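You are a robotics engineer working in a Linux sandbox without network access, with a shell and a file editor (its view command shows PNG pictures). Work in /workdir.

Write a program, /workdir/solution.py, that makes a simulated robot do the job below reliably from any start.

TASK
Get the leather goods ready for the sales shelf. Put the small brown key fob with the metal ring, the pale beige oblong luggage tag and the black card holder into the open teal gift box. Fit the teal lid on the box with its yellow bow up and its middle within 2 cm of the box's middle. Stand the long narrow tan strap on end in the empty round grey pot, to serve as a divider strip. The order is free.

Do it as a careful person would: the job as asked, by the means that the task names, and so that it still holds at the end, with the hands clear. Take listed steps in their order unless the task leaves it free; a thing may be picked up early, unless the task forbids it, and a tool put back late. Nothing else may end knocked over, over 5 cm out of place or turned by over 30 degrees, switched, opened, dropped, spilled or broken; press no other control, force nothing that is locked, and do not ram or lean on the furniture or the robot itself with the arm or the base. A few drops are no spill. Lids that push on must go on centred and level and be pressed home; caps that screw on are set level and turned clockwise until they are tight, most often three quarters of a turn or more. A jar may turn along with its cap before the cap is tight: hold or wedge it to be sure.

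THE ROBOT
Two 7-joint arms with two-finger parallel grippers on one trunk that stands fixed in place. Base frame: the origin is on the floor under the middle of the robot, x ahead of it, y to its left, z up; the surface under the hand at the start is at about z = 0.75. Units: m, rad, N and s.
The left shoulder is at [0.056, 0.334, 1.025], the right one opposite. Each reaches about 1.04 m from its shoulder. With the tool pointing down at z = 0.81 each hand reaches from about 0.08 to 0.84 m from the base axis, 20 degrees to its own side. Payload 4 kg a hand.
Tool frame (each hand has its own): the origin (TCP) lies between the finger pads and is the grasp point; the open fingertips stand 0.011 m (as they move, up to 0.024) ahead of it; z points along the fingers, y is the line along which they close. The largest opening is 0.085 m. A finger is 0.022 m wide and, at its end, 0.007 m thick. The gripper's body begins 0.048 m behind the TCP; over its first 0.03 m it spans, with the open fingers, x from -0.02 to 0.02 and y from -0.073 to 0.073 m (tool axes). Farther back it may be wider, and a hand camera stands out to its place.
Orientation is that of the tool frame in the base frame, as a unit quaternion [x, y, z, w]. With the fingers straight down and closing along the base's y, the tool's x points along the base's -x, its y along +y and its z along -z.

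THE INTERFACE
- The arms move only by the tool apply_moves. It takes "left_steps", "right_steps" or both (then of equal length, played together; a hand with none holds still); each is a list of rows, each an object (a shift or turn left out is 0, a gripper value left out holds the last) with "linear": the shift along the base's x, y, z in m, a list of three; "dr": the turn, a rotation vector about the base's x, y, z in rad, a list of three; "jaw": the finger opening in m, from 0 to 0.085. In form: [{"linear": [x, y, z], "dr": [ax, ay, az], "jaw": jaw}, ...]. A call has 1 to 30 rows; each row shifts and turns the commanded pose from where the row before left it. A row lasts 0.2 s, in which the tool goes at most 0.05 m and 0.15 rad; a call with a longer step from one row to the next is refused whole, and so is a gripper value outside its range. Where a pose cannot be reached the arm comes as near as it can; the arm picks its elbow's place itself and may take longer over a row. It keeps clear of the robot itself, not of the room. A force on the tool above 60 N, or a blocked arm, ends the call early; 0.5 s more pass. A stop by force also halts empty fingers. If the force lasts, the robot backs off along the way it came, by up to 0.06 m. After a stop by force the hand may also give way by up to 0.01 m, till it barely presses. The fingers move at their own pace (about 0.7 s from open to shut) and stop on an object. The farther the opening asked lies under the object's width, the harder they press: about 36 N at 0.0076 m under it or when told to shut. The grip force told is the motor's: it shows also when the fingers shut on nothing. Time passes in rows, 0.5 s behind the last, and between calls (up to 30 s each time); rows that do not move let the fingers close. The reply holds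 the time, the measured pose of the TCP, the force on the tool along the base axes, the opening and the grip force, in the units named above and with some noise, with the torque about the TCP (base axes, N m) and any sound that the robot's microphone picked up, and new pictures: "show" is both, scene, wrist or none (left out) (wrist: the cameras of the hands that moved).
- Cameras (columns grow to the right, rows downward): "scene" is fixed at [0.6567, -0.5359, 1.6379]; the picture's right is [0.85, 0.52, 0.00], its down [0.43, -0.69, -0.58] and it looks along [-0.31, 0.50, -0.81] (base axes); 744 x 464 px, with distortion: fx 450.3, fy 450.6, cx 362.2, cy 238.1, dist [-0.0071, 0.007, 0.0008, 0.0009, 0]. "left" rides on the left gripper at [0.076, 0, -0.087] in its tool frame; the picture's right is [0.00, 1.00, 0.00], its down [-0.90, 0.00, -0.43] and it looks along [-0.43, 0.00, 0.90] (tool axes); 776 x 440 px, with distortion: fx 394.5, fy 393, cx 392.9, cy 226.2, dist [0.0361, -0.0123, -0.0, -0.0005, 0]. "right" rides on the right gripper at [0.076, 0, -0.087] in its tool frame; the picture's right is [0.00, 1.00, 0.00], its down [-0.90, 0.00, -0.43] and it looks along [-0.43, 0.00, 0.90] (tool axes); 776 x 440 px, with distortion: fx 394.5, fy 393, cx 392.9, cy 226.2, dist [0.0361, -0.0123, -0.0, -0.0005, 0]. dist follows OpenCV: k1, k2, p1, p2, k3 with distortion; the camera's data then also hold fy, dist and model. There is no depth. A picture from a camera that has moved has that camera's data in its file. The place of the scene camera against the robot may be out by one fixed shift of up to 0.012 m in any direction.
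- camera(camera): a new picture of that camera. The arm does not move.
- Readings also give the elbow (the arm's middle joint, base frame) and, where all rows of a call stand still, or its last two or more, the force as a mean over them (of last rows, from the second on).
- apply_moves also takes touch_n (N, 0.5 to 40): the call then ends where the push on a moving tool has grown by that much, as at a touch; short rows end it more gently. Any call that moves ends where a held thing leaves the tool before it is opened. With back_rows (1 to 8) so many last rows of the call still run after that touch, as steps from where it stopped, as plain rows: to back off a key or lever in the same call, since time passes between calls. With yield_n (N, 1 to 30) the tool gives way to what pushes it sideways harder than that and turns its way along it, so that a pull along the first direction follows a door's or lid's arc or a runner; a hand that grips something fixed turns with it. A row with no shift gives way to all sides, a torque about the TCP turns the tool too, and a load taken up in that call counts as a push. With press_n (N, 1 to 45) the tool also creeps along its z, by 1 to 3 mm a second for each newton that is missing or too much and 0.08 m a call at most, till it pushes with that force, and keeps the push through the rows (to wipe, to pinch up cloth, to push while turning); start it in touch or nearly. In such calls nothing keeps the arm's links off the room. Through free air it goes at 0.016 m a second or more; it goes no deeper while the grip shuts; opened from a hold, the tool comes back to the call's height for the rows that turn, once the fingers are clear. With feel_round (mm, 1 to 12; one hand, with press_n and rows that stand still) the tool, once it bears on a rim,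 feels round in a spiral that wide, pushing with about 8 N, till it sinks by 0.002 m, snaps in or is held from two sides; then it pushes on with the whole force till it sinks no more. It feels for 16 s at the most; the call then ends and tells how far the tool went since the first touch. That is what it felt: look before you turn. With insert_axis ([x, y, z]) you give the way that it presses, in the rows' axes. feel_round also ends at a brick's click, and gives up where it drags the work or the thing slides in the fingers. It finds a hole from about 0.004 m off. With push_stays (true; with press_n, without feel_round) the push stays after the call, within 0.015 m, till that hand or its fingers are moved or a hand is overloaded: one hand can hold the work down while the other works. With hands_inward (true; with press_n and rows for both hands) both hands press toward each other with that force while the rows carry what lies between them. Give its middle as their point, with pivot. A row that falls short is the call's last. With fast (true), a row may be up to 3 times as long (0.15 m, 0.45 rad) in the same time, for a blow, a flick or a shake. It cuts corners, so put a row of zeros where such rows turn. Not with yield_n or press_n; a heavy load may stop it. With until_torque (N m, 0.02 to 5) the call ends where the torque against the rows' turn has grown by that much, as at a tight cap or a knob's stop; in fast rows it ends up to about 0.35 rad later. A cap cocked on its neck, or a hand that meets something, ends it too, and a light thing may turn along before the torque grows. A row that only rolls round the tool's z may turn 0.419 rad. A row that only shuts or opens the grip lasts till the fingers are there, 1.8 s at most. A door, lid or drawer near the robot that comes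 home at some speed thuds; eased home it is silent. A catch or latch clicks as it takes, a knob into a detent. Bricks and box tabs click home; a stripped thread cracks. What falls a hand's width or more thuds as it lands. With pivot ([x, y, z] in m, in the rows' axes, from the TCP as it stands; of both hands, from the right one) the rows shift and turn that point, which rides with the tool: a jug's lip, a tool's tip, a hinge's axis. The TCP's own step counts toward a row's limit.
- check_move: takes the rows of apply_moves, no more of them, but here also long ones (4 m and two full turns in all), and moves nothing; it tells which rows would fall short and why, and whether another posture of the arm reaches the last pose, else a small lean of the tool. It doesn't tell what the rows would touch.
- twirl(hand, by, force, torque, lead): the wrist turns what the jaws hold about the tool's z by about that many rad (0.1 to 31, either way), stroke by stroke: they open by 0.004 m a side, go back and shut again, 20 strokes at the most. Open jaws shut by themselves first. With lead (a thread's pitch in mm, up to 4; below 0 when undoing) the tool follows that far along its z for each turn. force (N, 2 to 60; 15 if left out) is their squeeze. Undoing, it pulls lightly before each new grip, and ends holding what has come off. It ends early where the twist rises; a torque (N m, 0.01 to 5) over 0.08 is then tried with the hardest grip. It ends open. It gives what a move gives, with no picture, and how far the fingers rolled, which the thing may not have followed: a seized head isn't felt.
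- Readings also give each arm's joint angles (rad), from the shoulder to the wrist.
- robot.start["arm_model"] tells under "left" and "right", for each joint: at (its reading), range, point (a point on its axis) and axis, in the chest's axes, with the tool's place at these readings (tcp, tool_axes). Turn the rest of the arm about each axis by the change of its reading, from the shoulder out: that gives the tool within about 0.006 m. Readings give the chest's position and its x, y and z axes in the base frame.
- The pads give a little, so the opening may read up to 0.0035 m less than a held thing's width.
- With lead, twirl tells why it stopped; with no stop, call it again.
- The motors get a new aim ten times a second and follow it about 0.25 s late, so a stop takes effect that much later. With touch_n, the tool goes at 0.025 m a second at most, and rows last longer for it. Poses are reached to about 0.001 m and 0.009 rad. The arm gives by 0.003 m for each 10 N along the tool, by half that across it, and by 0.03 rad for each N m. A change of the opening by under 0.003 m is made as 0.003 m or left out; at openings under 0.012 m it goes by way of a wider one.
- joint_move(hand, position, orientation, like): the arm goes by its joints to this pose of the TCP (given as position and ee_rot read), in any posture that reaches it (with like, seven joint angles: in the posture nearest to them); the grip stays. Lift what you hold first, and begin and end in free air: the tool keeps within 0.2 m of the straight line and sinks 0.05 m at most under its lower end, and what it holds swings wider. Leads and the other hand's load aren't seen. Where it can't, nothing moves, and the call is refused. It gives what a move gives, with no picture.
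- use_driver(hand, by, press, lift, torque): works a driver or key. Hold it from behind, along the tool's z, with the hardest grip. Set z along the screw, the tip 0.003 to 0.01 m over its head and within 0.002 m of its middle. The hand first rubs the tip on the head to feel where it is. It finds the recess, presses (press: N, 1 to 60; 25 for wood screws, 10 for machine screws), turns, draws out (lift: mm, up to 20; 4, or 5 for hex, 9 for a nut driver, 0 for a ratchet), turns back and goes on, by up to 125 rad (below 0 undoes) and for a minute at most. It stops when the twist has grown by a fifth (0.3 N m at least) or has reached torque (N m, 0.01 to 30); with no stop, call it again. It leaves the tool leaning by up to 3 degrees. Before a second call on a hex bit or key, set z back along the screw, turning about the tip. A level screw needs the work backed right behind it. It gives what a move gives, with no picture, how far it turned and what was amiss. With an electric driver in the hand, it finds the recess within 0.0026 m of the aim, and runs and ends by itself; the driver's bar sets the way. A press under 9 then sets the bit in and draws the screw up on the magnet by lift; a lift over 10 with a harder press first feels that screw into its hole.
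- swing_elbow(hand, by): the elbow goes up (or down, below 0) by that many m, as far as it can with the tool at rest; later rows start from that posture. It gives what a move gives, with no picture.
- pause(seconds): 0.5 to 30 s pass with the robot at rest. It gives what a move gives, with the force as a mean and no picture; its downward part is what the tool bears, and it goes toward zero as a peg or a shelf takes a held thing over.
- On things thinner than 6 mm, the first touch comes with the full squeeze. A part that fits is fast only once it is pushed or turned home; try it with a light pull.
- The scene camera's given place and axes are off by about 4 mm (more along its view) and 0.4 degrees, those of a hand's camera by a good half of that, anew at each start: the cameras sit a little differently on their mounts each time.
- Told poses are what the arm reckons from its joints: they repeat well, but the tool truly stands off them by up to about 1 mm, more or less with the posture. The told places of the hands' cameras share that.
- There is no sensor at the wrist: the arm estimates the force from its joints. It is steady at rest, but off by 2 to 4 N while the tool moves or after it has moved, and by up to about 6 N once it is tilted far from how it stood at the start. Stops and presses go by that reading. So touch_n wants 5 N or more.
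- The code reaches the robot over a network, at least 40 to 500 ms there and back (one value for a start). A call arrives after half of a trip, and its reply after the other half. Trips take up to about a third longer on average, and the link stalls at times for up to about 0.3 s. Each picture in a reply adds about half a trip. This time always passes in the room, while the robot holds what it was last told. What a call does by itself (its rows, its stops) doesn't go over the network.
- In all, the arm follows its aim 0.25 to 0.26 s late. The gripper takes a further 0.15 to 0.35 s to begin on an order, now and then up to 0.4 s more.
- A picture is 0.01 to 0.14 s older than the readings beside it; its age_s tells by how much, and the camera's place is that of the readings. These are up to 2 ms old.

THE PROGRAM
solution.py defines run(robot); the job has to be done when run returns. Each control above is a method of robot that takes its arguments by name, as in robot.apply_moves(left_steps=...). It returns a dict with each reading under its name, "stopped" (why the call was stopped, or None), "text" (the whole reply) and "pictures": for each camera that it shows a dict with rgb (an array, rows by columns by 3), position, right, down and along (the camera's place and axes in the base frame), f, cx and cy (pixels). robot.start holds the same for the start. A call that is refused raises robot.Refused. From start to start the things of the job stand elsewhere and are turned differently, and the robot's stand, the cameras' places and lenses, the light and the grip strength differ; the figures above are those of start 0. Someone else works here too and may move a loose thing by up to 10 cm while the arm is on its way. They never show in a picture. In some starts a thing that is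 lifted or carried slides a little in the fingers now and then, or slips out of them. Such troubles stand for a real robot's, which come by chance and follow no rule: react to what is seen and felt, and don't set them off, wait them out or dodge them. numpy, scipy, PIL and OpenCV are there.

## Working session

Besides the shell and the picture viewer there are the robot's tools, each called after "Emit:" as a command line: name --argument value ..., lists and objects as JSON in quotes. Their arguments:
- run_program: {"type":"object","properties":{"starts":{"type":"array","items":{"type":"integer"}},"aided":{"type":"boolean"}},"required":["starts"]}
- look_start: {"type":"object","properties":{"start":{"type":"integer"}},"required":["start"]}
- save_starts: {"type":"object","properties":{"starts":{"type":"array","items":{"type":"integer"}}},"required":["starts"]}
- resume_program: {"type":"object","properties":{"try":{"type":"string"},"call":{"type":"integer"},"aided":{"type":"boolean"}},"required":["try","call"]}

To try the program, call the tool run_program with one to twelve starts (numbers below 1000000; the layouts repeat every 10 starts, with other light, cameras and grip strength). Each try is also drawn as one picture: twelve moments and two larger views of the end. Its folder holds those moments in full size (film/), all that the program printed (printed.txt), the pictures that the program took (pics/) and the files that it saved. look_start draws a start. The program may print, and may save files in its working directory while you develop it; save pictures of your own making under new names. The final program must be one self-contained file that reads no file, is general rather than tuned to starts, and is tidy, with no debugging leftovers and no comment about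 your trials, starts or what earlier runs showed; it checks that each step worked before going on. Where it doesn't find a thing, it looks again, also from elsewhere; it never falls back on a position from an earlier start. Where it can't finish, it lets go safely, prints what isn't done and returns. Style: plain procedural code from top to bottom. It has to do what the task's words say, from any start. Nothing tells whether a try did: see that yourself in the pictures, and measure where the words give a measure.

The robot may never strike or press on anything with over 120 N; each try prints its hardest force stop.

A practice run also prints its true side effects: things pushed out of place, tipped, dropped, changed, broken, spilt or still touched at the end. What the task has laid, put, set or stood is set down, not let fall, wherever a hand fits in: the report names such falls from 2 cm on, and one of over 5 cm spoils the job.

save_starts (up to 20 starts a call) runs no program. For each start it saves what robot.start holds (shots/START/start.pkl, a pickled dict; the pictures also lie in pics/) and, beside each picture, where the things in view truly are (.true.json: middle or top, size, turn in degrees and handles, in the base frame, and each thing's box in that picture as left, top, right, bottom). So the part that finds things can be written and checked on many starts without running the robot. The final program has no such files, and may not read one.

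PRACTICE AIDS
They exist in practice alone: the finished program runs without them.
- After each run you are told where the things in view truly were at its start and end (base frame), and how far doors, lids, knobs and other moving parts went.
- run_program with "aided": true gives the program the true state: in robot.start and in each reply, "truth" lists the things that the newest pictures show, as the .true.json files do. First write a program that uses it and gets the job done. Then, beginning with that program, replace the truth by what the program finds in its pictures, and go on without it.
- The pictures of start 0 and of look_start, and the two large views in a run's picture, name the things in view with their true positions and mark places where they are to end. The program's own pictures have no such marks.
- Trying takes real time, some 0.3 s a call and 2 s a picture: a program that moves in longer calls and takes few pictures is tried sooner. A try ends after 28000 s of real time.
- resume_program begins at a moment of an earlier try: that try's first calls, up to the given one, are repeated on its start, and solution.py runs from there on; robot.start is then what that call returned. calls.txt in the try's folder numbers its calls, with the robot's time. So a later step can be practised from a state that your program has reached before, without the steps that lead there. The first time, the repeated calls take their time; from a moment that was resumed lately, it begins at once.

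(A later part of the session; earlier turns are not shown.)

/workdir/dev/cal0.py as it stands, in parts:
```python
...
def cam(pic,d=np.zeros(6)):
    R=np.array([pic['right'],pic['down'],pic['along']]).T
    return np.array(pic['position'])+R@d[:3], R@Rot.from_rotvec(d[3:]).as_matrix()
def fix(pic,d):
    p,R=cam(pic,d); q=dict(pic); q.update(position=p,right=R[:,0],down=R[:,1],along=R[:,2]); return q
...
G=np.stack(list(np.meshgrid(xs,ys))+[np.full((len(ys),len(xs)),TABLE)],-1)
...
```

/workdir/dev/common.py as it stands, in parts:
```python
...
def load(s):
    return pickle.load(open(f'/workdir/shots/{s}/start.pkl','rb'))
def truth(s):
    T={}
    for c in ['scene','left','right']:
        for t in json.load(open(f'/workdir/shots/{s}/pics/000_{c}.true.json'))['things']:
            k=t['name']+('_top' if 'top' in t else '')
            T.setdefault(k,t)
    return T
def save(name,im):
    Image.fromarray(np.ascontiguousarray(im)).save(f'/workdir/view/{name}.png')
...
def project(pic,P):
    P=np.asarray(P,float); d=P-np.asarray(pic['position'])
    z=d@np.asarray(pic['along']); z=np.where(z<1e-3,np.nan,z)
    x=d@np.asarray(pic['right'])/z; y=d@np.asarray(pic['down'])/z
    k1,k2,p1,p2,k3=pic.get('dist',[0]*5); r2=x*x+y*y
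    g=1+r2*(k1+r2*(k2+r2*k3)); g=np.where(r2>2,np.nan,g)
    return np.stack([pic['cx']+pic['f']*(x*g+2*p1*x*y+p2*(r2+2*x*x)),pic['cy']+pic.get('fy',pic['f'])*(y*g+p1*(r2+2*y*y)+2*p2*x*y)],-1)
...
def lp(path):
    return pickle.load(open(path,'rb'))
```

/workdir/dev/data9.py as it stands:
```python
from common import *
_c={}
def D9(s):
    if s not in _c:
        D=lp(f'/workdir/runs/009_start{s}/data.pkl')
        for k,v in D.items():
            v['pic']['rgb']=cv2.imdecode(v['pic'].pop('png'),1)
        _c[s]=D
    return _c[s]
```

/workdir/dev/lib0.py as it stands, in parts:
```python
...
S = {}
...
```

View /workdir/view/t1.png

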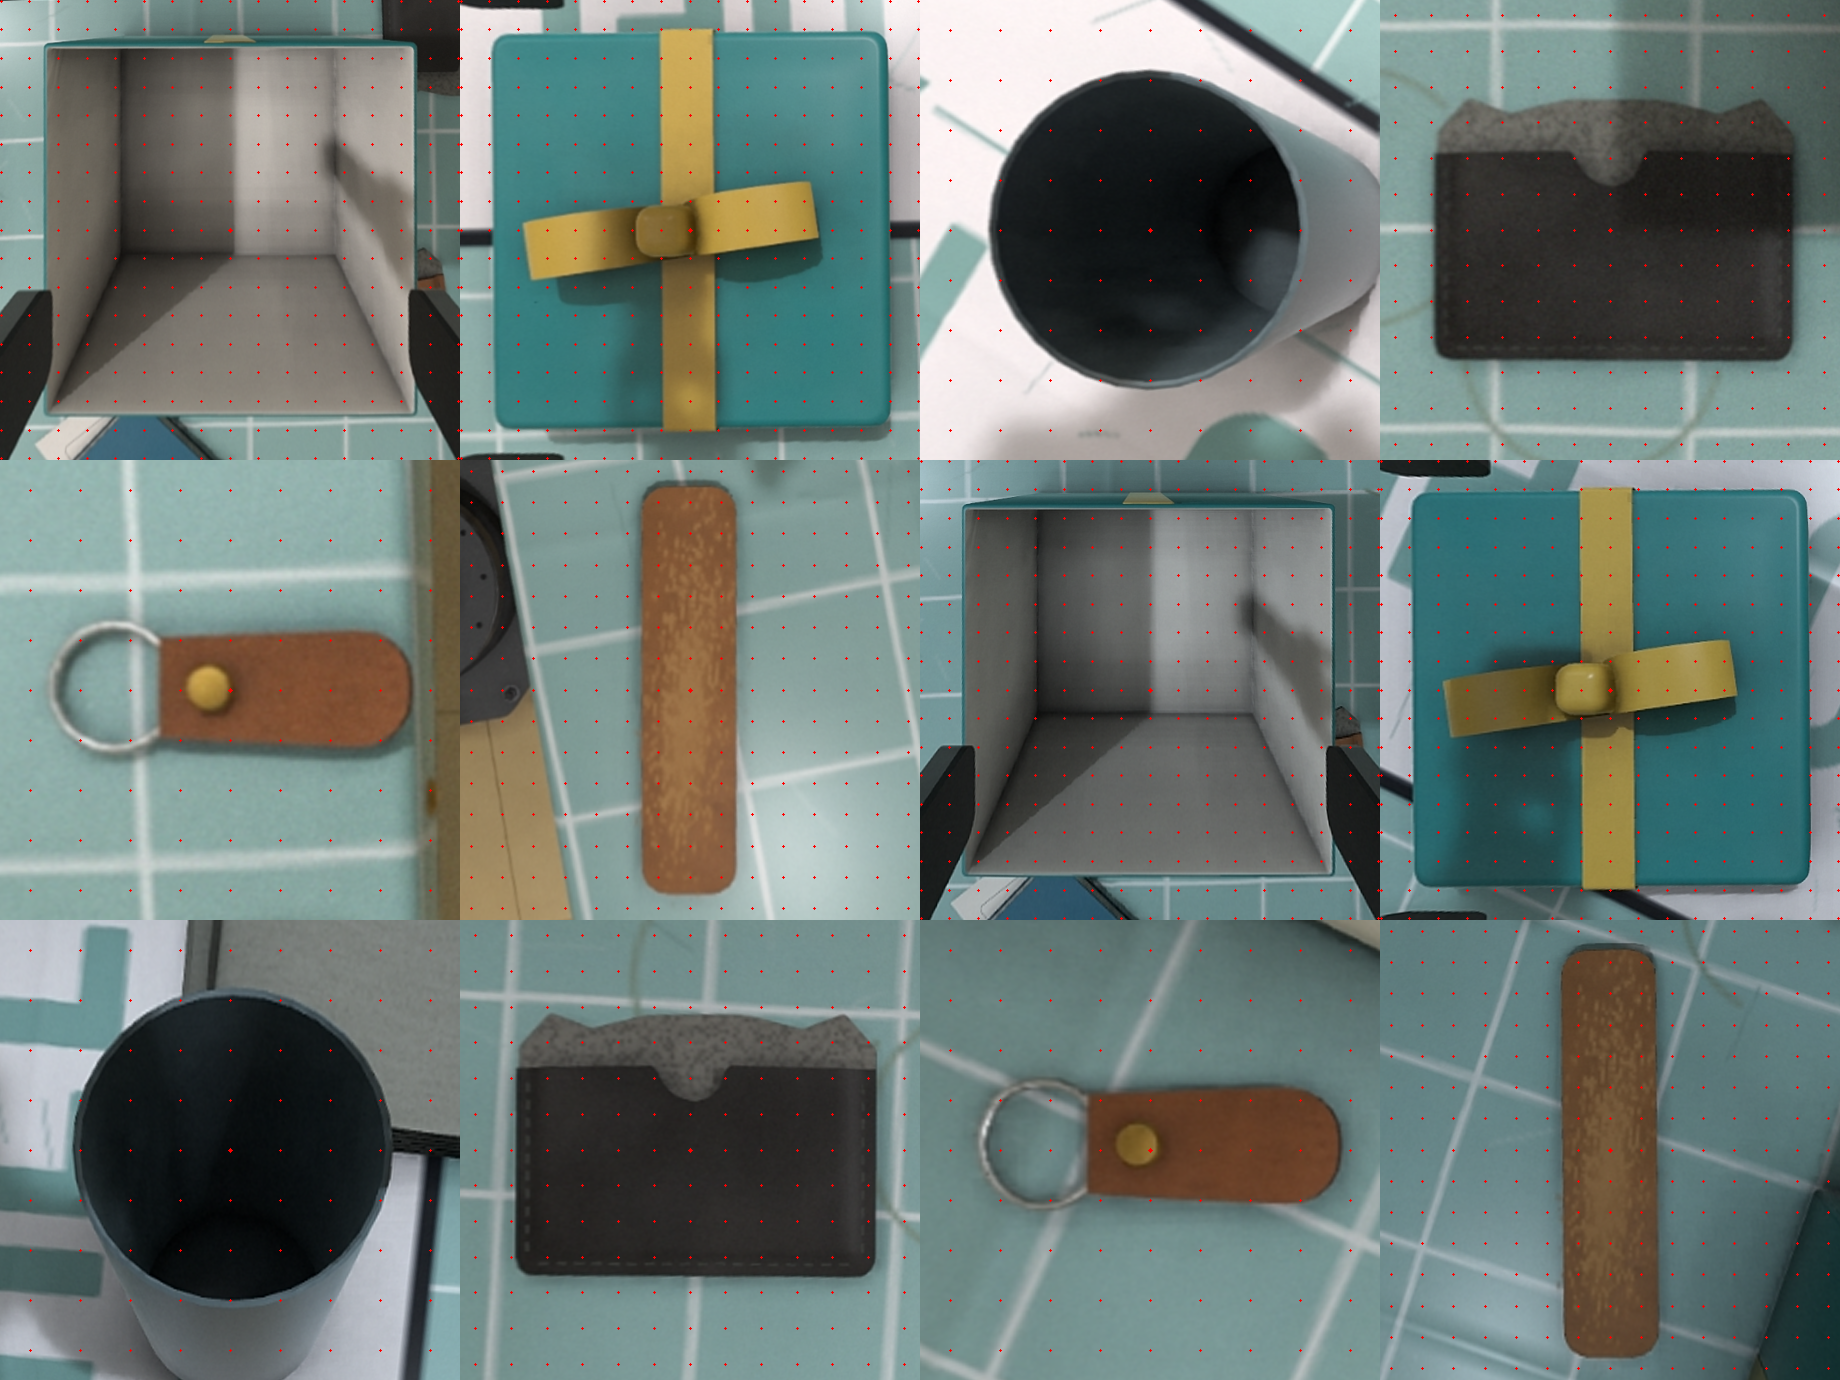

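```bash
cd /workdir/dev && cat > col0.py <<'EOF'
from cal0 import *
cal=lp('cal.pkl')
def lc(rgb):
    L=np.log(rgb.astype(np.float32)+4); return np.stack([L[...,0]-L[...,1],L[...,2]-L[...,1],L[...,1]],-1)
def wb(pics):
    g=G[::8,::8]; C=[]
    for p in pics:
        uv=np.nan_to_num(project(p,g[:,10:]),nan=-99).astype(np.float32)
        C.append(lc(cv2.remap(p['rgb'],uv[...,0],uv[...,1],cv2.INTER_LINEAR)).reshape(-1,3))
    C=np.vstack(C); C=C[(C[:,2]>4.2)&(C[:,2]<5.5)&(C[:,0]-0<-0.08)&(C[:,0]>-.5)]
    m=np.median(C,0)
    for i in range(5): m=np.median(C[np.hypot(*(C[:,:2]-m[:2]).T)<.08],0)
    return m
reg={'leather key fob':[('fob',.008,.03,-.007,.007,.753)],'leather luggage tag':[('tag',-.025,.025,-.045,.045,.753)],'leather strap':[('strap',-.011,.011,-.06,.06,.753)],
'plain card holder':[('card',-.045,.045,-.032,.01,.755),('flap',-.04,.04,.025,.031,.751)],'box lid':[('lid',.02,.06,.04,.06,.779),('lid',-.06,-.02,-.06,-.04,.779),('ribbon',-.005,.005,.04,.06,.779)],'gift box':[('inside',-.055,.055,-.055,.055,.847)],'brush pot':[('pot',-.018,.018,-.018,.018,.835)]}
St={}
def add(p,T,m,tag):
    for n in reg:
        if n not in T: continue
        c=T[n]['centre']; y=np.radians(T[n]['yaw'])
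        for k,x0,x1,y0,y1,z in reg[n]:
            u,v=np.meshgrid(np.linspace(x0,x1,8),np.linspace(y0,y1,8))
            P=np.stack([c[0]+u*np.cos(y)-v*np.sin(y),c[1]+u*np.sin(y)+v*np.cos(y),0*u+z],-1)
            uv=project(p,P).astype(np.float32)
            if not(np.all(uv>0) and np.all(uv[...,0]<740) and np.all(uv[...,1]<(280 if tag!='scene' else 450))): continue
            St.setdefault((k,tag),[]).append(lc(cv2.remap(p['rgb'],uv[...,0],uv[...,1],cv2.INTER_LINEAR)).reshape(-1,3)-m)
if __name__=='__main__':
  for s in range(20,30):
    D=D9(s)
    for h in('left','right'):
        m=wb([D[k+'_'+h]['pic'] for k in 'AB']); print(s,h,m, [round(float(wb([D[k]['pic']])[2]),2) for k in D if k.endswith(h)])
        for k in D:
            if k.endswith(h) and (k[0] in 'AB' or k[1]!='_'): add(fix(D[k]['pic'],cal[s,h][1]),D[k]['T'],m,'hand')
  for s in range(20):
    p=load(s)['pictures']['scene']; m=wb([p]); print(s,m); add(p,truth(s),m,'scene')
  for k in sorted(St):
    a=np.vstack(St[k]); print(k,len(St[k]),*[np.round(np.percentile(a[:,i],[3,15,50,85,97]),2) for i in range(3)])
EOF
python col0.py
```

```text
20 left [-0.1933 -0.006   5.1299] [5.11, 5.2, 5.17, 5.18, 5.13, 5.1, 5.1, 5.25, 5.18, 5.21, 5.17, 5.14, 5.12]
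20 right [-0.2102 -0.0085  5.0173] [5.01, 5.02, 5.21, 5.14, 4.98, 5.07, 5.03, 5.09, 5.08, 5.01, 5.02, 5.04, 5.08, 4.95, 5.04, 5.16, 5.1]
21 left [-0.2442  0.      5.0938] [5.1, 5.09, 5.09, 5.21, 5.19, 5.11, 5.08, 5.14, 5.16, 5.14, 5.12, 5.06, 5.33]
21 right [-0.2179 -0.0392  5.0938] [5.09, 5.09, 5.23, 5.23, 5.0, 5.26, 5.1, 5.14, 5.18, 5.16, 5.05, 5.24, 5.15, 5.07, 5.0, 5.15, 5.25]
22 left [-0.1924 -0.0299  5.1533] [5.16, 5.14, 5.04, 5.11, 5.11, 5.01, 5.11, 5.12, 5.19, 5.06, 5.06, 5.19, 5.23]
22 right [-0.1852 -0.0268  5.1874] [5.16, 5.22, 5.3, 5.18, 5.13, 5.24, 5.13, 5.04, 5.07, 5.08, 5.09, 5.21, 5.1, 5.09, 5.13, 5.15, 5.34]
23 left [-0.1898 -0.0183  5.0752] [5.08, 5.08, 5.02, 4.92, 4.98, 5.02, 5.08, 5.16, 5.16, 5.06, 5.15, 5.21, 5.2]
23 right [-0.2493  0.0143  5.1417] [5.17, 5.1, 5.31, 5.16, 5.15, 5.18, 5.27, 5.12, 5.1, 5.45, 5.27, 5.19, 5.14, 5.01, 5.16, 5.15, 5.18]
24 left [-0.1688 -0.0815  4.8122] [4.83, 4.8, 4.8, 4.7, 4.81, 4.85, 4.84, 4.82, 4.82, 4.85, 4.86, 4.88, 4.93]
24 right [-0.2124 -0.0408  5.0039] [4.97, 5.03, 5.21, 5.09, 4.91, 5.02, 5.06, 5.02, 4.93, 4.97, 4.91, 5.13, 5.06, 5.0, 5.04, 5.0, 4.98]
25 left [-0.1971 -0.0132  5.037 ] [5.08, 4.98, 4.91, 4.87, 4.95, 4.88, 4.87, 4.97, 5.0, 4.97, 4.96, 5.06, 5.04]
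25 right [-0.2544  0.0145  5.037 ] [5.03, 5.05, 5.14, 4.93, 5.01, 5.05, 5.02, 4.96, 4.94, 5.16, 5.09, 5.0, 4.87, 4.98, 4.71, 5.02, 5.1]
26 left [-0.1964 -0.051   4.9972] [5.02, 4.97, 5.04, 4.99, 5.05, 5.04, 5.01, 5.01, 4.97, 5.08, 5.08, 5.11, 5.08]
26 right [-0.1994 -0.0272  4.9904] [4.98, 5.0, 5.16, 5.09, 4.85, 5.06, 4.97, 4.98, 5.02, 5.05, 5.09, 4.8, 4.93, 4.91, 4.87, 5.06, 4.85]
27 left [-0.184  -0.0386  5.1533] [5.18, 5.12, 4.99, 5.09, 5.05, 5.09, 5.19, 5.12, 5.11, 5.21, 5.12, 5.19, 5.23]
27 right [-0.1747 -0.0429  5.0999] [5.04, 5.18, 5.22, 5.18, 5.09, 5.28, 5.1, 5.12, 5.0, 5.03, 5.24, 5.17, 5.08, 4.99, 4.82, 5.25, 5.31]
28 left [-0.2179 -0.0235  5.112 ] [5.15, 5.06, 5.14, 5.03, 5.2, 5.1, 5.12, 5.11, 5.11, 5.2, 5.15, 5.14, 5.18]
28 right [-0.1677 -0.0405  5.0876] [5.09, 5.07, 5.26, 5.15, 5.14, 5.28, 5.02, 5.02, 5.04, 5.1, 5.19, 5.17, 5.16, 5.15, 5.1, 5.19, 5.08]
29 left [-0.2026 -0.0355  5.1059] [5.11, 5.11, 5.2, 5.17, 5.18, 5.12, 5.12, 5.18, 5.23, 5.29, 5.28, 5.16, 5.2]
29 right [-0.1834 -0.0242  5.1874] [5.19, 5.19, 5.39, 5.28, 5.08, 5.25, 5.15, 5.18, 5.11, 5.31, 5.42, 5.03, 5.03, 5.02, 5.11, 5.31, 5.22]
0 [-0.1664 -0.0361  5.0626]
1 [-0.1847 -0.0332  4.9767]
2 [-0.1284 -0.0849  5.1818]
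3 [-0.1435 -0.0858  5.3181]
4 [-0.1747 -0.0526  5.247 ]
5 [-0.2065 -0.0293  5.2364]
6 [-0.2201 -0.0061  5.1705]
7 [-0.1651 -0.0716  5.1533]
8 [-0.1415 -0.052   5.1358]
9 [-0.1744 -0.0953  5.0814]
10 [-0.2059 -0.0059  5.1874]
11 [-0.1934 -0.0471  5.1818]
12 [-0.2272 -0.0107  5.2781]
13 [-0.1554 -0.0882  5.273 ]
14 [-0.195  -0.012   5.0626]
15 [-0.1942 -0.0163  5.1358]
16 [-0.1728 -0.0426  5.121 ]
17 [-0.1856 -0.0408  5.1761]
18 [-0.2256  0.0049  5.0938]
19 [-0.2259  0.019   5.1059]
('card', 'hand') 38 [0.19 0.21 0.23 0.24 0.26] [-0.07 -0.04 -0.02  0.    0.02] [-1.52 -1.39 -1.18 -1.01 -0.89]
('card', 'scene') 20 [0.02 0.16 0.23 0.26 0.28] [-0.11 -0.07 -0.04 -0.01  0.01] [-1.69 -1.6  -1.44 -1.19 -0.35]
('flap', 'hand') 52 [0.19 0.2  0.21 0.22 0.23] [-0.09 -0.07 -0.04 -0.03 -0.02] [-1.09 -0.91 -0.6  -0.39 -0.25]
('flap', 'scene') 19 [0.07 0.16 0.21 0.23 0.25] [-0.08 -0.07 -0.05 -0.03 -0.01] [-1.51 -1.18 -0.73 -0.53 -0.29]
('fob', 'hand') 53 [0.24 0.62 0.65 0.67 0.69] [-0.47 -0.44 -0.4  -0.35 -0.06] [-1.19 -1.04 -0.76 -0.63 -0.27]
('fob', 'scene') 20 [0.02 0.29 0.63 0.67 0.69] [-0.52 -0.47 -0.42 -0.18 -0.03] [-1.34 -1.2  -0.99 -0.77 -0.32]
('inside', 'hand') 13 [0.2  0.21 0.22 0.23 0.25] [-0.07 -0.06 -0.03 -0.01 -0.  ] [-0.97 -0.66 -0.29 -0.    0.2 ]
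('inside', 'scene') 20 [0.15 0.2  0.21 0.23 0.23] [-0.07 -0.05 -0.03 -0.01 -0.  ] [-0.9  -0.57 -0.21  0.06  0.17]
('lid', 'hand') 101 [-0.67 -0.59 -0.43 -0.3  -0.08] [0.01 0.02 0.03 0.04 0.04] [-0.5  -0.33 -0.21 -0.06  0.04]
('lid', 'scene') 40 [-0.82 -0.74 -0.63 -0.3  -0.11] [-0.    0.02  0.03  0.04  0.05] [-0.28 -0.25 -0.19 -0.1  -0.03]
('pot', 'hand') 25 [-0.08 -0.03  0.03  0.1   0.15] [-0.01  0.03  0.07  0.11  0.15] [-2.26 -2.01 -1.73 -1.45 -0.97]
('pot', 'scene') 15 [-0.03  0.02  0.05  0.09  0.13] [0.01 0.03 0.07 0.1  0.14] [-1.89 -1.64 -1.34 -0.86 -0.52]
('ribbon', 'hand') 62 [0.31 0.35 0.36 0.38 0.39] [-0.73 -0.68 -0.62 -0.54 -0.32] [-0.44 -0.12  0.01  0.13  0.24]
('ribbon', 'scene') 20 [-0.56  0.02  0.32  0.37  0.38] [-0.75 -0.71 -0.55 -0.19  0.02] [-0.26 -0.14  0.04  0.1   0.16]
('strap', 'hand') 39 [0.23 0.48 0.53 0.57 0.59] [-0.49 -0.45 -0.41 -0.36 -0.12] [-0.83 -0.63 -0.44 -0.28 -0.15]
('strap', 'scene') 20 [-0.01  0.22  0.49  0.55  0.57] [-0.48 -0.44 -0.4  -0.08  0.  ] [-0.8  -0.56 -0.4  -0.21 -0.03]
('tag', 'hand') 50 [0.37 0.39 0.4  0.41 0.43] [-0.35 -0.33 -0.3  -0.28 -0.26] [-0.47 -0.17 -0.08  0.03  0.1 ]
('tag', 'scene') 20 [0.08 0.3  0.39 0.4  0.41] [-0.33 -0.32 -0.3  -0.15  0.03] [-0.45 -0.06  0.02  0.08  0.25]
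```

```bash
cd /workdir
cd dev && cat > p1_see.py <<'EOF'
import cv2
import numpy as np
from scipy.optimize import least_squares
from scipy.spatial.transform import Rotation

TABLE = 0.75
UP = np.array([0.0, 0.0, 1.0])
AREA = (0.22, 0.88, -0.62, 0.62)

# Colours as ranges of (log R/G, log B/G, log G), measured from the colour of the cutting mat.
COLOURS = {
    'brown': ((0.55, -0.60, -2.0), (0.90, -0.20, -0.1)),
    'tan': ((0.42, -0.58, -1.5), (0.68, -0.24, 0.3)),
    'beige': ((0.31, -0.40, -1.2), (0.48, -0.15, 0.6)),
    'yellow': ((0.22, -1.30, -1.3), (0.52, -0.40, 0.7)),
    'black': ((0.12, -0.15, -3.0), (0.36, 0.10, -0.7)),
    'grey': ((0.13, -0.13, -1.5), (0.31, 0.05, 0.8)),
    'teal': ((-3.0, -0.10, -2.2), (-0.11, 0.18, 0.4)),
    'slate': ((-0.25, -0.03, -3.5), (0.17, 0.28, -0.6)),
    'mat': ((-0.10, -0.08, -1.0), (0.13, 0.08, 0.7)),
}


# ---------------------------------------------------------------- geometry

def turn(vector):
    return Rotation.from_rotvec(vector).as_matrix()


def pose_of(position, axes=np.eye(3)):
    pose = np.eye(4)
    pose[:3, :3], pose[:3, 3] = axes, position
    return pose


def flat_pose(x, y, z, yaw):
    return pose_of([x, y, z], turn(UP * yaw))


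def carry(pose, points):
    return np.asarray(points) @ pose[:3, :3].T + pose[:3, 3]


def yaw_of(pose):
    return np.arctan2(pose[1, 0], pose[0, 0])


def lattice(xs, ys, zs):
    return np.stack(np.meshgrid(xs, ys, zs, indexing='ij'), -1).reshape(-1, 3).astype(float)


def patch(half_x, half_y, z, nx, ny):
    return lattice(np.linspace(-half_x, half_x, nx), np.linspace(-half_y, half_y, ny), [z])


def sides(half_x, half_y, z, corner=0.0, step=0.003):
    """Points along the straight sides of a rectangle, each followed by its outward normal."""
    rows = []
    for sign in (-1, 1):
        for x in np.linspace(corner - half_x, half_x - corner, max(3, int(2 * (half_x - corner) / step))):
            rows.append([x, sign * half_y, z, 0, sign, 0])
        for y in np.linspace(corner - half_y, half_y - corner, max(3, int(2 * (half_y - corner) / step))):
            rows.append([sign * half_x, y, z, sign, 0, 0])
    return np.array(rows)


def circle(radius, z, count):
    angle = np.arange(count) * 2 * np.pi / count
    normal = np.stack([np.cos(angle), np.sin(angle), 0 * angle], 1)
    return np.hstack([normal * radius + UP * z, normal])


# ---------------------------------------------------------------- the things
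# Each frame lies under the thing's middle, x along its length. 'marks' are (points, colour, wanted);
# 'edge' is the outline, across which tone @ 'contrast' falls from inside to outside.

def leather_piece(half_x, half_y, z, corner, colour):
    return {
        'half': (half_x, half_y), 'z': z, 'period': np.pi, 'colour': colour, 'contrast': (1, -1, 0), 'rise': 0.2,
        'edge': sides(half_x, half_y, z, corner, 0.002),
        'marks': [(patch(half_x - 0.005, half_y - 0.004, z, 8, 4), colour, True),
                  (sides(half_x + 0.005, half_y + 0.005, z, 0.005, 0.009)[:, :3], colour, False)]}


def card_holder():
    edge = sides(0.0497, 0.029, 0.003, 0.005, 0.002)
    edge[:, 2] = 0.0044 + edge[:, 1] * 0.062
    ring = sides(0.055, 0.034, 0.003, 0.005, 0.01)
    return {
        'half': (0.0497, 0.029), 'z': 0.004, 'period': 2 * np.pi, 'colour': 'black', 'contrast': (0, 0, -1), 'rise': 0.2,
        'edge': edge[(edge[:, 4] < 1) | (abs(edge[:, 0]) > 0.012)],
        'marks': [(patch(0.045, 0.021, 0.004, 8, 5) - [0, 0.003, 0], 'black', True),
                  (ring[ring[:, 4] < 1, :3], 'black', False),
                  (patch(0.04, 0.002, 0.001, 8, 2) + [0, 0.035, 0], 'grey', True)]}


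def box_lid():
    arms = lattice([-0.004, 0.004], [-0.062, -0.05, -0.038, 0.038, 0.05, 0.062], [0.029])
    plain = np.array([-0.063, -0.05, -0.035, 0.035, 0.05, 0.063])
    edge = sides(0.069, 0.069, 0.025, 0.008)
    return {
        'half': (0.069, 0.069), 'z': 0.029, 'period': np.pi, 'colour': 'teal', 'contrast': (-1, 0, 0), 'rise': 0.08,
        'edge': edge[abs(edge[:, 0]) > 0.013], 'skirt': 0.025,
        'marks': [(lattice(plain, plain, [0.029]), 'teal', True),
                  (arms, 'yellow', True),
                  (lattice([-0.064, 0.064], [-0.004, 0.004], [0.029]), 'teal', True),
                  (sides(0.08, 0.08, 0.015, 0.01, 0.02)[:, :3], 'teal', False)]}


def gift_box():
    return {
        'half': (0.0655, 0.0655), 'z': 0.097, 'period': np.pi / 2, 'colour': 'grey', 'contrast': (1, 0, 0), 'rise': 0.06,
        'edge': sides(0.0638, 0.0638, 0.097, 0.003),
        'marks': [(sides(0.058, 0.058, 0.097, 0, 0.012)[:, :3], 'grey', True),
                  (patch(0.04, 0.04, 0.097, 4, 4), 'mat', False),
                  (sides(0.07, 0.07, 0.097, 0, 0.012)[:, :3], 'grey', False)]}


def round_pot():
    return {
        'half': (0.032, 0.032), 'z': 0.085, 'period': 0.1, 'colour': 'slate', 'contrast': (0, 0, -1), 'rise': 0.2,
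        'edge': circle(0.031, 0.085, 60),
        'marks': [(np.vstack([circle(0.025, 0.085, 20), circle(0.012, 0.085, 8)])[:, :3], 'slate', True),
                  (circle(0.038, 0.085, 24)[:, :3], 'slate', False)]}


THINGS = {
    'key fob': leather_piece(0.025, 0.011, 0.003, 0.006, 'brown'),
    'luggage tag': leather_piece(0.05, 0.03, 0.0025, 0.008, 'beige'),
    'strap': leather_piece(0.065, 0.015, 0.0025, 0.007, 'tan'),
    'card holder': card_holder(),
    'lid': box_lid(),
    'box': gift_box(),
    'pot': round_pot(),
}


# ---------------------------------------------------------------- the hand

def fingertip(width):
    """How far the fingertips stand ahead of the tool's origin at this opening."""
    return np.sqrt(0.0575 ** 2 - (width / 2 - 0.0055) ** 2) - 0.033


def hand_parts(width):
    """The hand as tapered blocks in the tool frame; each end of a block is (x0, x1, y0, y1, z)."""
    tip, pad = fingertip(width), width / 2
    finger = [((-0.011, 0.011, pad, pad + 0.007, tip), (-0.011, 0.011, pad, pad + 0.015, tip - 0.035)),
              ((-0.014, 0.014, pad, pad + 0.015, tip - 0.033), (-0.02, 0.02, pad, pad + 0.031, tip - 0.047)),
              ((-0.02, 0.02, pad, pad + 0.031, tip - 0.047), (-0.02, 0.02, 0.01, 0.063 + width * 0.07, -0.07)),
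              ((-0.02, 0.02, 0.0, 0.063 + width * 0.07, -0.07), (-0.03, 0.03, 0.0, 0.063 + width * 0.07, -0.09))]
    mirrored = [[(x0, x1, -y1, -y0, z) for x0, x1, y0, y1, z in block] for block in finger]
    body = [((-0.065, 0.096, -0.021, 0.021, -0.082), (-0.065, 0.096, -0.021, 0.021, -0.12)),
            ((-0.046, 0.08, -0.046, 0.046, -0.135), (-0.046, 0.08, -0.046, 0.046, -0.17)),
            ((-0.046, 0.046, -0.046, 0.046, -0.09), (-0.046, 0.046, -0.046, 0.046, -0.3))]
    return np.array(finger + mirrored + body)


def block_corners(block):
    return np.vstack([lattice(end[:2], end[2:4], end[4:]) for end in block])


# ---------------------------------------------------------------- pictures

def project(view, points):
    local = (np.asarray(points) - view['eye']) @ view['axes']
    depth = np.maximum(local[..., 2], 0.01)
    x, y = np.clip(local[..., 0] / depth, -1.4, 1.4), np.clip(local[..., 1] / depth, -1.4, 1.4)
    k1, k2, p1, p2, k3 = view['dist']
    r2 = x * x + y * y
    gain = 1 + r2 * (k1 + r2 * (k2 + r2 * k3))
    return np.stack([view['cx'] + view['f'] * (x * gain + 2 * p1 * x * y + p2 * (r2 + 2 * x * x)),
                     view['cy'] + view['fy'] * (y * gain + p1 * (r2 + 2 * y * y) + 2 * p2 * x * y)], -1)


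def sample(image, pixels):
    pixels = pixels.astype(np.float32)
    return cv2.remap(image, pixels[..., 0], pixels[..., 1], cv2.INTER_LINEAR)


def pick_pixels(mask, pixels):
    """The mask at these pixels, False outside the picture."""
    column, row = np.moveaxis(np.rint(pixels).astype(int), -1, 0)
    inside = (column >= 0) & (column < mask.shape[1]) & (row >= 0) & (row < mask.shape[0])
    return inside & mask[np.where(inside, row, 0), np.where(inside, column, 0)]


def table_grid(step, z=TABLE, area=AREA):
    x, y = np.meshgrid(np.arange(area[0], area[1], step), np.arange(area[2], area[3], step))
    return np.stack([x, y, np.full(x.shape, z)], -1)


def remount(view, mount):
    """The camera's place and axes after a small shift and turn on its mount."""
    return {**view, 'eye': view['eye'] + view['axes'] @ mount[:3], 'axes': view['axes'] @ turn(mount[3:])}


def make_view(picture, tool, width, mount, white):
    light = np.log(cv2.GaussianBlur(picture['rgb'].astype(np.float32), (0, 0), 0.7) + 4)
    view = {'eye': np.array(picture['position'], float),
            'axes': np.array([picture['right'], picture['down'], picture['along']], float).T,
            'f': picture['f'], 'fy': picture.get('fy', picture['f']), 'cx': picture['cx'], 'cy': picture['cy'],
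            'dist': picture.get('dist', [0.0] * 5), 'tool': tool,
            'tone': np.dstack([light[..., 0] - light[..., 1], light[..., 2] - light[..., 1], light[..., 1]]),
            'clear': np.pad(np.ones(np.array(light.shape[:2]) - 4, bool), 2)}
    view['tone'] -= np.float32(white)
    view = remount(view, mount)
    for block in hand_parts(width)[[0, 1, 2, 4, 5, 6]]:
        view = hide(view, carry(tool, block_corners(block)), 8)
    return view


def hide(view, corners, margin):
    """The view without the pixels that the hull of these corners covers."""
    mask = view['clear'].astype(np.uint8)
    hull = cv2.convexHull(np.rint(project(view, corners)).astype(np.int32))
    cv2.fillConvexPoly(mask, hull, 0)
    cv2.polylines(mask, [hull], True, 0, 2 * margin)
    return {**view, 'clear': mask > 0}


def coloured(view, colour):
    return (cv2.inRange(view['tone'], *COLOURS[colour]) > 0) & view['clear']


def mat_tone(views):
    """The commonest greenish tone on the table."""
    tones = []
    for view in views:
        pixels = project(view, table_grid(0.006))
        tones.append(sample(view['tone'], pixels)[pick_pixels(view['clear'], pixels)])
    tones = np.vstack(tones)
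    tones = tones[(tones[:, 0] < -0.08) & (tones[:, 0] > -0.45) & (tones[:, 2] > 4)]
    white = np.median(tones, 0)
    for _ in range(5):
        white = np.median(tones[np.hypot(*(tones - white)[:, :2].T) < 0.08], 0)
    return white


# ---------------------------------------------------------------- finding a thing

def mark_scores(view, thing, poses):
    """For each pose: how well the colours agree with the thing's, and which share of it is in view."""
    agreement, seen = [], []
    for points, colour, wanted in thing['marks']:
        pixels = project(view, points @ poses[:, :3, :3].transpose(0, 2, 1) + poses[:, None, :3, 3])
        clear = pick_pixels(view['clear'], pixels)
        right = clear & (pick_pixels(coloured(view, colour), pixels) == wanted)
        agreement.append((right.sum(1) + 0.5) / (clear.sum(1) + 1))
        seen.append(clear.mean(1))
    return np.prod(agreement, 0), seen[0]


def likely_poses(view, thing, base, area):
    """The few places in the area where the colours suggest the thing lying flat at height base."""
    step = min(thing['half']) / 10 + 0.002
    grid = table_grid(step, base + thing['z'], area)
    pixels = project(view, grid)
    shown = pick_pixels(coloured(view, thing['colour']), pixels).astype(np.float32)
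    size = (int(min(thing['half']) * 1.6 / step) | 1,) * 2
    clear = cv2.blur(pick_pixels(view['clear'], pixels).astype(np.float32), size)
    spots = grid[(cv2.blur(shown, size) > 0.45 * clear) & (clear > 0.1)] - UP * thing['z']
    yaws = np.arange(0, thing['period'], 0.11)
    if not len(spots):
        return []
    poses = np.tile([flat_pose(0, 0, 0, yaw) for yaw in yaws], (len(spots), 1, 1))
    poses[:, :3, 3] = np.repeat(spots, len(yaws), 0)
    agreement, seen = np.hstack([mark_scores(view, thing, poses[i:i + 5000]) for i in range(0, len(poses), 5000)])
    score = agreement * np.minimum(1, seen / 0.5)
    found = []
    while len(found) < 4 and score.max() > 0.15:
        found.append(poses[score.argmax()])
        near = np.linalg.norm(poses[:, :3, 3] - found[-1][:3, 3], axis=1) < 0.02
        score[near & (poses[:, :3, 0] @ found[-1][:3, 0] > 0)] = 0
    return found


def fit_outline(view, thing, pose, freedom, reaches=(0.007, 0.004, 0.002)):
    """Pull the outline onto the picture's edges. freedom is how far the pose may give along and about its axes.
    Returns the pose, the share of the visible outline that lies on an edge and the share that is visible."""
    contrast = view['tone'] @ np.float32(thing['contrast'])
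    start, change = pose, np.zeros(6)
    for reach in reaches:
        edge, normal = thing['edge'][:, :3].copy(), thing['edge'][:, 3:] @ pose[:3, :3].T
        facing = np.sum((view['eye'] - carry(pose, edge)) * normal, 1) > 0
        edge[facing, 2] -= thing.get('skirt', 0)
        points = carry(pose, edge)
        pixels = project(view, points)
        outward = project(view, points + normal * 0.001) - pixels
        along = project(view, points + np.cross(pose[:3, 2], normal) * 0.001) - pixels
        across = along[:, ::-1] * [1, -1] / np.linalg.norm(along, axis=1, keepdims=True)
        per_mm = np.sum(outward * across, 1)
        across *= np.sign(per_mm)[:, None]
        span = max(2.0, reach * 1000 * np.median(abs(per_mm)))
        offsets = np.arange(-int(2 * span) - 4, int(2 * span) + 5) / 2
        line = pixels[:, None] + offsets[:, None] * across[:, None]
        clear = pick_pixels(view['clear'], line)
        profile = sample(contrast, line)
        fall = (profile[:, :-6] - profile[:, 6:]) * (clear[:, :-6] & clear[:, 6:])
        rows, peak = np.arange(len(edge)), fall[:, 1:-1].argmax(1) + 1
        before, top, after = fall[rows, peak - 1], fall[rows, peak], fall[rows, peak + 1]
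        shift = offsets[peak + 3] + np.clip((after - before) / (4 * np.maximum(2 * top - before - after, 1e-6)), -1, 1)
        visible = clear[:, len(offsets) // 2 - 4:len(offsets) // 2 + 5].all(1)
        strong = visible & (top > thing['rise'])
        if strong.sum() < 10:
            return pose, 0.0, visible.mean()
        target = pixels + shift[:, None] * across

        def misfit(change):
            moved = project(view, carry(start @ pose_of(change[:3], turn(change[3:])), edge))
            return np.r_[np.sum((moved - target) * across, 1)[strong], change / freedom]

        change = least_squares(misfit, change, loss='cauchy', f_scale=max(0.7, span / 4), x_scale=freedom).x
        pose = start @ pose_of(change[:3], turn(change[3:]))
    close = abs(misfit(change)[:-6]) < np.maximum(1.0, 0.9 * abs(per_mm[strong]))
    return pose, close.sum() / visible.sum(), visible.mean()


LYING = np.array([0.02, 0.02, 1e-5, 1e-5, 1e-5, 0.3])


def sightings(view, name, base=TABLE, area=AREA):
    thing, found = THINGS[name], []
    for pose in likely_poses(view, thing, base, area):
        pose, support, visible = fit_outline(view, thing, pose, LYING)
        agreement = mark_scores(view, thing, pose[None])[0][0]
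        found.append((pose, support, agreement, visible))
    return found
EOF
cat > t_find.py <<'EOF'
from data9 import *
import p1_see as S, time, sys
cal=lp('cal.pkl')
TN={'key fob':'leather key fob','luggage tag':'leather luggage tag','strap':'leather strap','card holder':'plain card holder','lid':'box lid','box':'gift box','pot':'brush pot'}
def tpose(n,t):
    y=np.radians(t['yaw']); p=S.flat_pose(t['centre'][0],t['centre'][1],.75,y)
    off={'key fob':S.flat_pose(.011,0,0,0),'card holder':S.flat_pose(0,-.0075,0,0),'luggage tag':S.flat_pose(0,0,0,np.pi/2),'strap':S.flat_pose(0,0,0,np.pi/2)}
    return p@off.get(n,np.eye(4))
def views(s):
    D=D9(s); V={}
    for h in ('left','right'):
        mk=lambda k,w: S.make_view(D[k]['pic'],S.pose_of(*D[k]['pose']),D[k]['w'],cal[s,h][1],w)
        w=S.mat_tone([mk(k+'_'+h,np.zeros(3)) for k in 'AB'])
        for k in D:
            if k.endswith(h): V[k]=mk(k,w)
    return V
def one(s):
    D=D9(s); V=views(s); out=[]
    for k,v in V.items():
        if k[:2] in('D_','E_','F_','G_'): continue
        for n in S.THINGS:
            if k[1]!='_' and not k.startswith(TN[n]): continue
            if TN[n] not in D[k]['T']: continue
            tp=tpose(n,D[k]['T'][TN[n]]); th=S.THINGS[n]
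            vis=S.pick_pixels(v['clear'],S.project(v,S.carry(tp,th['edge'][:,:3]))).mean()
            t=time.time(); f=S.sightings(v,n); t=time.time()-t
            out.append((s,k,n,vis,t,[(np.linalg.inv(tp)@p,p,a,b,c) for p,a,b,c in f]))
    return out
if __name__=='__main__':
    from multiprocessing import Pool
    R=sum(Pool(2).map(one,range(20,30)),[]); pickle.dump(R,open('find.pkl','wb'))
EOF
cat > t_rep.py <<'EOF'
from t_find import *
R=lp('find.pkl')
for n,th in S.THINGS.items():
    good=[];bad=[];miss=[];err={'far':[],'hi':[],'lo':[]}
    for s,k,m,vis,t,f in R:
        if m!=n: continue
        hit=None
        for e,p,a,b,c in f:
            dy=(S.yaw_of(e)+th['period']/2)%th['period']-th['period']/2
            if np.hypot(*e[:2,3])<.005 and abs(dy)<.07:
                if hit is None or a*b>hit[0]*hit[1]: hit=(a,b,c,s,k,e[0,3]*1e3,e[1,3]*1e3,np.degrees(dy))
            elif c>.5: bad.append((round(a*b,2),round(a,2),round(b,2),round(c,2),s,k[:12],np.round(p[:2,3],2).tolist(),round(np.hypot(*e[:2,3])*1e3)))
        if hit and vis>.6: good.append(hit); err['far' if k[1]=='_' else k.split('_')[1]].append(hit[5:])
        elif vis>.6: miss.append((s,k))
    g=np.array([h[:2] for h in good])
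    print('==',n,len(good),'support',np.percentile(g[:,0],[0,5,20,50]).round(2),'agree',np.percentile(g[:,1],[0,5,20,50]).round(2),'time %.2f'%np.mean([r[4] for r in R if r[2]==n]),'miss',miss)
    print('  err',*[(k,np.mean(e,0).round(1).tolist(),np.std(e,0).round(1).tolist()) for k,e in err.items()])
    print('  worst',[(round(float(h[0]),2),round(float(h[1]),2),h[3],h[4][-9:]) for h in sorted(good,key=lambda h:h[0]*h[1])[:4]])
    print('  false',str(sorted(bad,reverse=True)[:4]).replace('np.float64',''))
EOF
time OMP_NUM_THREADS=1 python t_find.py && python t_rep.py
```

```text
== key fob 49 support [0.76 0.77 0.85 0.91] agree [0.72 0.82 0.87 0.9 ] time 0.09 miss [(20, 'A_right'), (23, 'B_left'), (27, 'A_right')]
  err ('far', [0.6, 0.2, 0.2], [1.2, 1.0, 1.0]) ('hi', [0.6, 0.0, 0.4], [1.0, 0.8, 0.8]) ('lo', [0.6, 0.1, 0.1], [1.0, 0.6, 0.6])
  worst [(0.85, 0.72, 27, 'A_left'), (0.76, 0.81, 24, 'C_left'), (0.76, 0.87, 21, 'C_left'), (0.78, 0.87, 27, 'b_hi_left')]
  false [((0.78), (0.84), (0.93), (0.54), 23, 'B_left', [0.35, 0.43], 13), ((0.61), (0.83), (0.74), (1.0), 21, 'A_right', [0.67, 0.19], 299), ((0.6), (0.75), (0.79), (0.61), 24, 'C_left', [0.78, 0.55], 432), ((0.59), (0.74), (0.79), (0.59), 24, 'C_left', [0.78, 0.55], 432)]
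== luggage tag 54 support [0.55 0.84 0.87 0.95] agree [0.58 0.85 0.97 0.97] time 0.21 miss []
  err ('far', [0.5, -0.0, 0.0], [1.0, 0.7, 0.3]) ('hi', [0.2, 0.1, 0.1], [0.6, 0.7, 0.3]) ('lo', [0.2, 0.0, 0.0], [0.6, 0.7, 0.3])
  worst [(0.63, 0.58, 24, 'A_left'), (0.55, 0.75, 24, 'B_left'), (0.84, 0.83, 29, 'C_right'), (0.86, 0.86, 29, '_hi_right')]
  false [((0.48), (0.61), (0.79), (0.54), 25, 'A_right', [0.27, 0.12], 530), ((0.47), (0.65), (0.73), (0.51), 25, 'C_right', [0.27, -0.51], 221), ((0.46), (0.64), (0.72), (0.57), 23, 'leather lugg', [0.27, -0.21], 185), ((0.45), (0.56), (0.8), (0.53), 24, 'C_right', [0.55, -0.15], 28)]
== strap 51 support [0.89 0.89 0.96 1.  ] agree [0.96 0.96 0.97 0.97] time 0.12 miss [(20, 'A_left'), (20, 'B_left'), (24, 'A_left')]
  err ('far', [0.0, -0.2, -0.0], [0.9, 0.8, 0.4]) ('hi', [0.2, -0.1, -0.0], [0.7, 0.5, 0.4]) ('lo', [-0.0, 0.1, -0.0], [0.6, 0.6, 0.3])
  worst [(0.89, 0.96, 24, 'C_right'), (0.89, 0.97, 26, '_hi_right'), (0.89, 0.97, 24, '_hi_right'), (0.89, 0.97, 24, '_lo_right')]
  false [((0.86), (0.93), (0.93), (0.83), 24, 'A_left', [0.3, -0.16], 10), ((0.83), (0.91), (0.91), (0.64), 21, 'B_right', [0.36, -0.02], 27), ((0.82), (0.9), (0.91), (0.62), 21, 'B_left', [0.36, -0.02], 30), ((0.81), (0.9), (0.91), (0.6), 24, 'A_left', [0.27, -0.15], 43)]
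== card holder 49 support [0.63 0.64 0.73 0.84] agree [0.7  0.93 0.94 0.94] time 0.20 miss []
  err ('far', [0.4, 0.3, -0.1], [1.5, 1.1, 0.3]) ('hi', [0.3, 0.3, -0.0], [1.4, 0.8, 0.3]) ('lo', [0.3, 0.1, -0.0], [1.7, 0.8, 0.3])
  worst [(0.63, 0.94, 26, 'r_hi_left'), (0.64, 0.94, 26, 'r_lo_left'), (0.64, 0.94, 26, 'A_right'), (0.64, 0.94, 27, 'r_lo_left')]
  false [((0.58), (0.7), (0.83), (0.56), 24, 'C_left', [0.34, 0.16], 30), ((0.52), (0.64), (0.82), (1.0), 22, 'A_left', [0.53, 0.24], 14), ((0.52), (0.59), (0.89), (1.0), 28, 'A_left', [0.32, 0.26], 16), ((0.51), (0.6), (0.84), (1.0), 26, 'A_left', [0.36, 0.17], 15)]
== lid 58 support [0.48 0.5  0.5  0.82] agree [0.26 0.44 0.62 0.77] time 0.10 miss []
  err ('far', [-0.2, 0.3, -0.0], [1.6, 1.3, 0.4]) ('hi', [-0.0, 0.6, 0.0], [0.6, 0.9, 0.4]) ('lo', [-0.1, 0.2, -0.0], [0.7, 1.4, 0.4])
  worst [(0.62, 0.26, 23, 'B_left'), (0.65, 0.26, 27, 'A_left'), (0.5, 0.45, 20, '_lo_right'), (0.57, 0.48, 28, '_lo_right')]
  false [((0.41), (0.77), (0.54), (0.72), 21, 'B_left', [0.55, -0.14], 14), ((0.35), (0.69), (0.51), (0.69), 26, 'B_left', [0.53, -0.14], 19), ((0.3), (0.64), (0.47), (0.79), 22, 'B_left', [0.61, -0.16], 19), ((0.3), (0.61), (0.49), (1.0), 26, 'A_left', [0.53, -0.14], 16)]
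== box 70 support [0.53 0.69 0.79 0.94] agree [0.77 0.81 0.85 0.92] time 0.21 miss []
  err ('far', [0.1, 0.5, -0.0], [1.2, 1.3, 0.4]) ('hi', [-0.2, 0.2, -0.0], [0.8, 0.8, 0.2]) ('lo', [-0.2, 0.2, -0.1], [0.9, 0.6, 0.2])
  worst [(0.53, 0.95, 21, 'A_right'), (0.76, 0.81, 25, 'A_left'), (0.7, 0.88, 23, 'A_right'), (0.66, 0.94, 22, 'A_right')]
  false [((0.43), (0.55), (0.79), (0.51), 26, 'C_left', [0.73, 0.47], 415), ((0.38), (0.61), (0.61), (0.53), 28, 'A_left', [0.83, 0.25], 540), ((0.37), (0.49), (0.76), (0.51), 25, 'C_left', [0.27, 0.56], 532), ((0.36), (0.56), (0.63), (0.53), 28, 'gift box_hi_', [0.4, -0.15], 209)]
== pot 48 support [0.65 0.71 0.81 0.98] agree [0.74 0.81 0.84 0.92] time 0.09 miss []
  err ('far', [0.1, 0.1, -0.3], [0.8, 0.6, 1.6]) ('hi', [-0.0, 0.4, 0.7], [0.8, 0.5, 1.0]) ('lo', [-0.2, 0.4, -0.1], [0.6, 0.7, 2.0])
  worst [(0.8, 0.74, 29, '_lo_right'), (0.67, 0.92, 28, '_lo_right'), (0.65, 0.96, 20, '_lo_right'), (0.78, 0.85, 27, '_lo_right')]
  false [((0.25), (0.62), (0.4), (1.0), 26, 'A_left', [0.66, -0.15], 108), ((0.24), (0.27), (0.88), (1.0), 21, 'brush pot_lo', [0.45, -0.33], 6), ((0.22), (0.46), (0.49), (0.83), 29, 'A_left', [0.55, -0.21], 105), ((0.22), (0.45), (0.49), (1.0), 26, 'A_right', [0.66, -0.23], 74)]
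real	0m53.371s
user	1m22.638s
sys	0m6.663s
```

```bash
cd /workdir/dev && cat > t_size.py <<'EOF'
from t_find import *
def sideres(v,th,pose):
    c=v['tone']@np.float32(th['contrast'])
    e=th['edge'][:,:3].copy(); nl=th['edge'][:,3:]; n=nl@pose[:3,:3].T
    facing=np.sum((v['eye']-S.carry(pose,e))*n,1)>0
    e[facing,2]-=th.get('skirt',0)
    off=np.arange(-25,26)*.0002
    L=S.project(v,S.carry(pose,e)[:,None]+off[:,None]*n[:,None])
    pr=S.sample(c,L); f=pr[:,:-6]-pr[:,6:]; o=off[f.argmax(1)+3]*1e3
    ok=S.pick_pixels(v['clear'],L).all(1)&(f.max(1)>th['rise'])
    out=[]
    for d in ([1,0,0],[-1,0,0],[0,1,0],[0,-1,0]):
        m=ok&(nl@d>.8); out.append((np.median(o[m]) if m.sum()>3 else np.nan,facing[nl@d>.8].mean()))
    return np.array(out)
R={}
for s in range(20,30):
    D=D9(s);V=views(s)
    for k,v in V.items():
        for n in S.THINGS:
            if k.startswith(TN[n]):
                r=sideres(v,S.THINGS[n],tpose(n,D[k]['T'][TN[n]]))
                R.setdefault((n,k.split('_')[1]),[]).append([r[0,0]+r[1,0],r[2,0]+r[3,0]])
                if n=='lid' and s<24: print(k,r.T.round(1).tolist())
for k in sorted(R): print(k,np.nanmean(R[k],0).round(2),np.nanstd(R[k],0).round(2))
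EOF
python t_size.py
```

```text
box lid_hi_right [[0.6, 1.2, 1.4, 0.6], [0.0, 1.0, 0.0, 0.0]]
box lid_lo_right [[1.6, 1.4, 1.6, 1.0], [0.0, 1.0, 0.0, 0.0]]
box lid_hi_right [[2.0, -0.6, 2.0, 0.0], [0.0, 1.0, 0.0, 0.0]]
box lid_lo_right [[3.0, -0.4, 2.4, 0.4], [0.0, 1.0, 0.0, 0.0]]
box lid_hi_right [[-0.2, 1.6, 1.2, 1.0], [1.0, 0.0, 0.0, 0.0]]
box lid_lo_right [[0.2, 2.8, 1.6, 1.6], [1.0, 0.0, 0.0, 0.0]]
box lid_hi_right [[1.2, 0.0, 1.2, 0.5], [0.0, 1.0, 0.0, 0.0]]
box lid_lo_right [[1.8, 0.2, 1.4, 0.8], [0.0, 1.0, 0.0, 0.0]]
('box', 'hi') [0.75 0.75] [0.3  0.38]
('box', 'lo') [0.76 0.77] [0.38 0.42]
('card holder', 'hi') [1.34 1.23] [0.28 1.28]
('card holder', 'lo') [1.43 1.34] [0.43 1.14]
('key fob', 'hi') [-0.53 -0.54] [0.24 0.35]
('key fob', 'lo') [-0.11 -0.3 ] [0.18 0.22]
('lid', 'hi') [1.42 1.96] [0.31 0.22]
('lid', 'lo') [2.54 2.71] [0.41 0.28]
('luggage tag', 'hi') [0.56 0.27] [0.26 0.36]
('luggage tag', 'lo') [0.86 0.41] [0.26 0.27]
('pot', 'hi') [-0.82 -1.12] [0.79 0.77]
('pot', 'lo') [ 0.1  -0.52] [1.28 1.46]
('strap', 'hi') [ 0.24 -0.02] [0.6 0.3]
('strap', 'lo') [0.5  0.12] [0.31 0.18]
```

```bash
cd /workdir/dev && sed -i 's/edge = sides(0.069, 0.069, 0.025, 0.008)/edge = sides(0.0694, 0.0694, 0.027, 0.008)/; s/'"'skirt': 0.025"'/'"'skirt': 0.027"'/; s/sides(0.0638, 0.0638, 0.097, 0.003)/sides(0.0641, 0.0641, 0.097, 0.003)/; s/edge = sides(0.0497, 0.029,/edge = sides(0.0503, 0.0293,/' p1_see.py && cat > t_v.py <<'EOF'
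from t_find import *
from cal0 import fix
ims=[]
for s in range(20,30):
    D=D9(s); v=D['plain card holder_lo_left']; p=tpose('card holder',v['T']['plain card holder'])
    im=top(fix(v['pic'],cal[s,'left'][1]),p[:3,3],S.yaw_of(p),.754,n=380,res=.0003,tick=0)
    im=np.clip(im*1.7,0,255).astype(np.uint8)
    for q in S.THINGS['card holder']['edge']: cv2.circle(im,(int(round(189.5+q[0]/.0003)),int(round(189.5-q[1]/.0003))),1,(255,0,0),-1)
    ims.append(im[20:320])
save('t1',grid(ims,5))
EOF
python t_v.py
```

```text
(no output)
```

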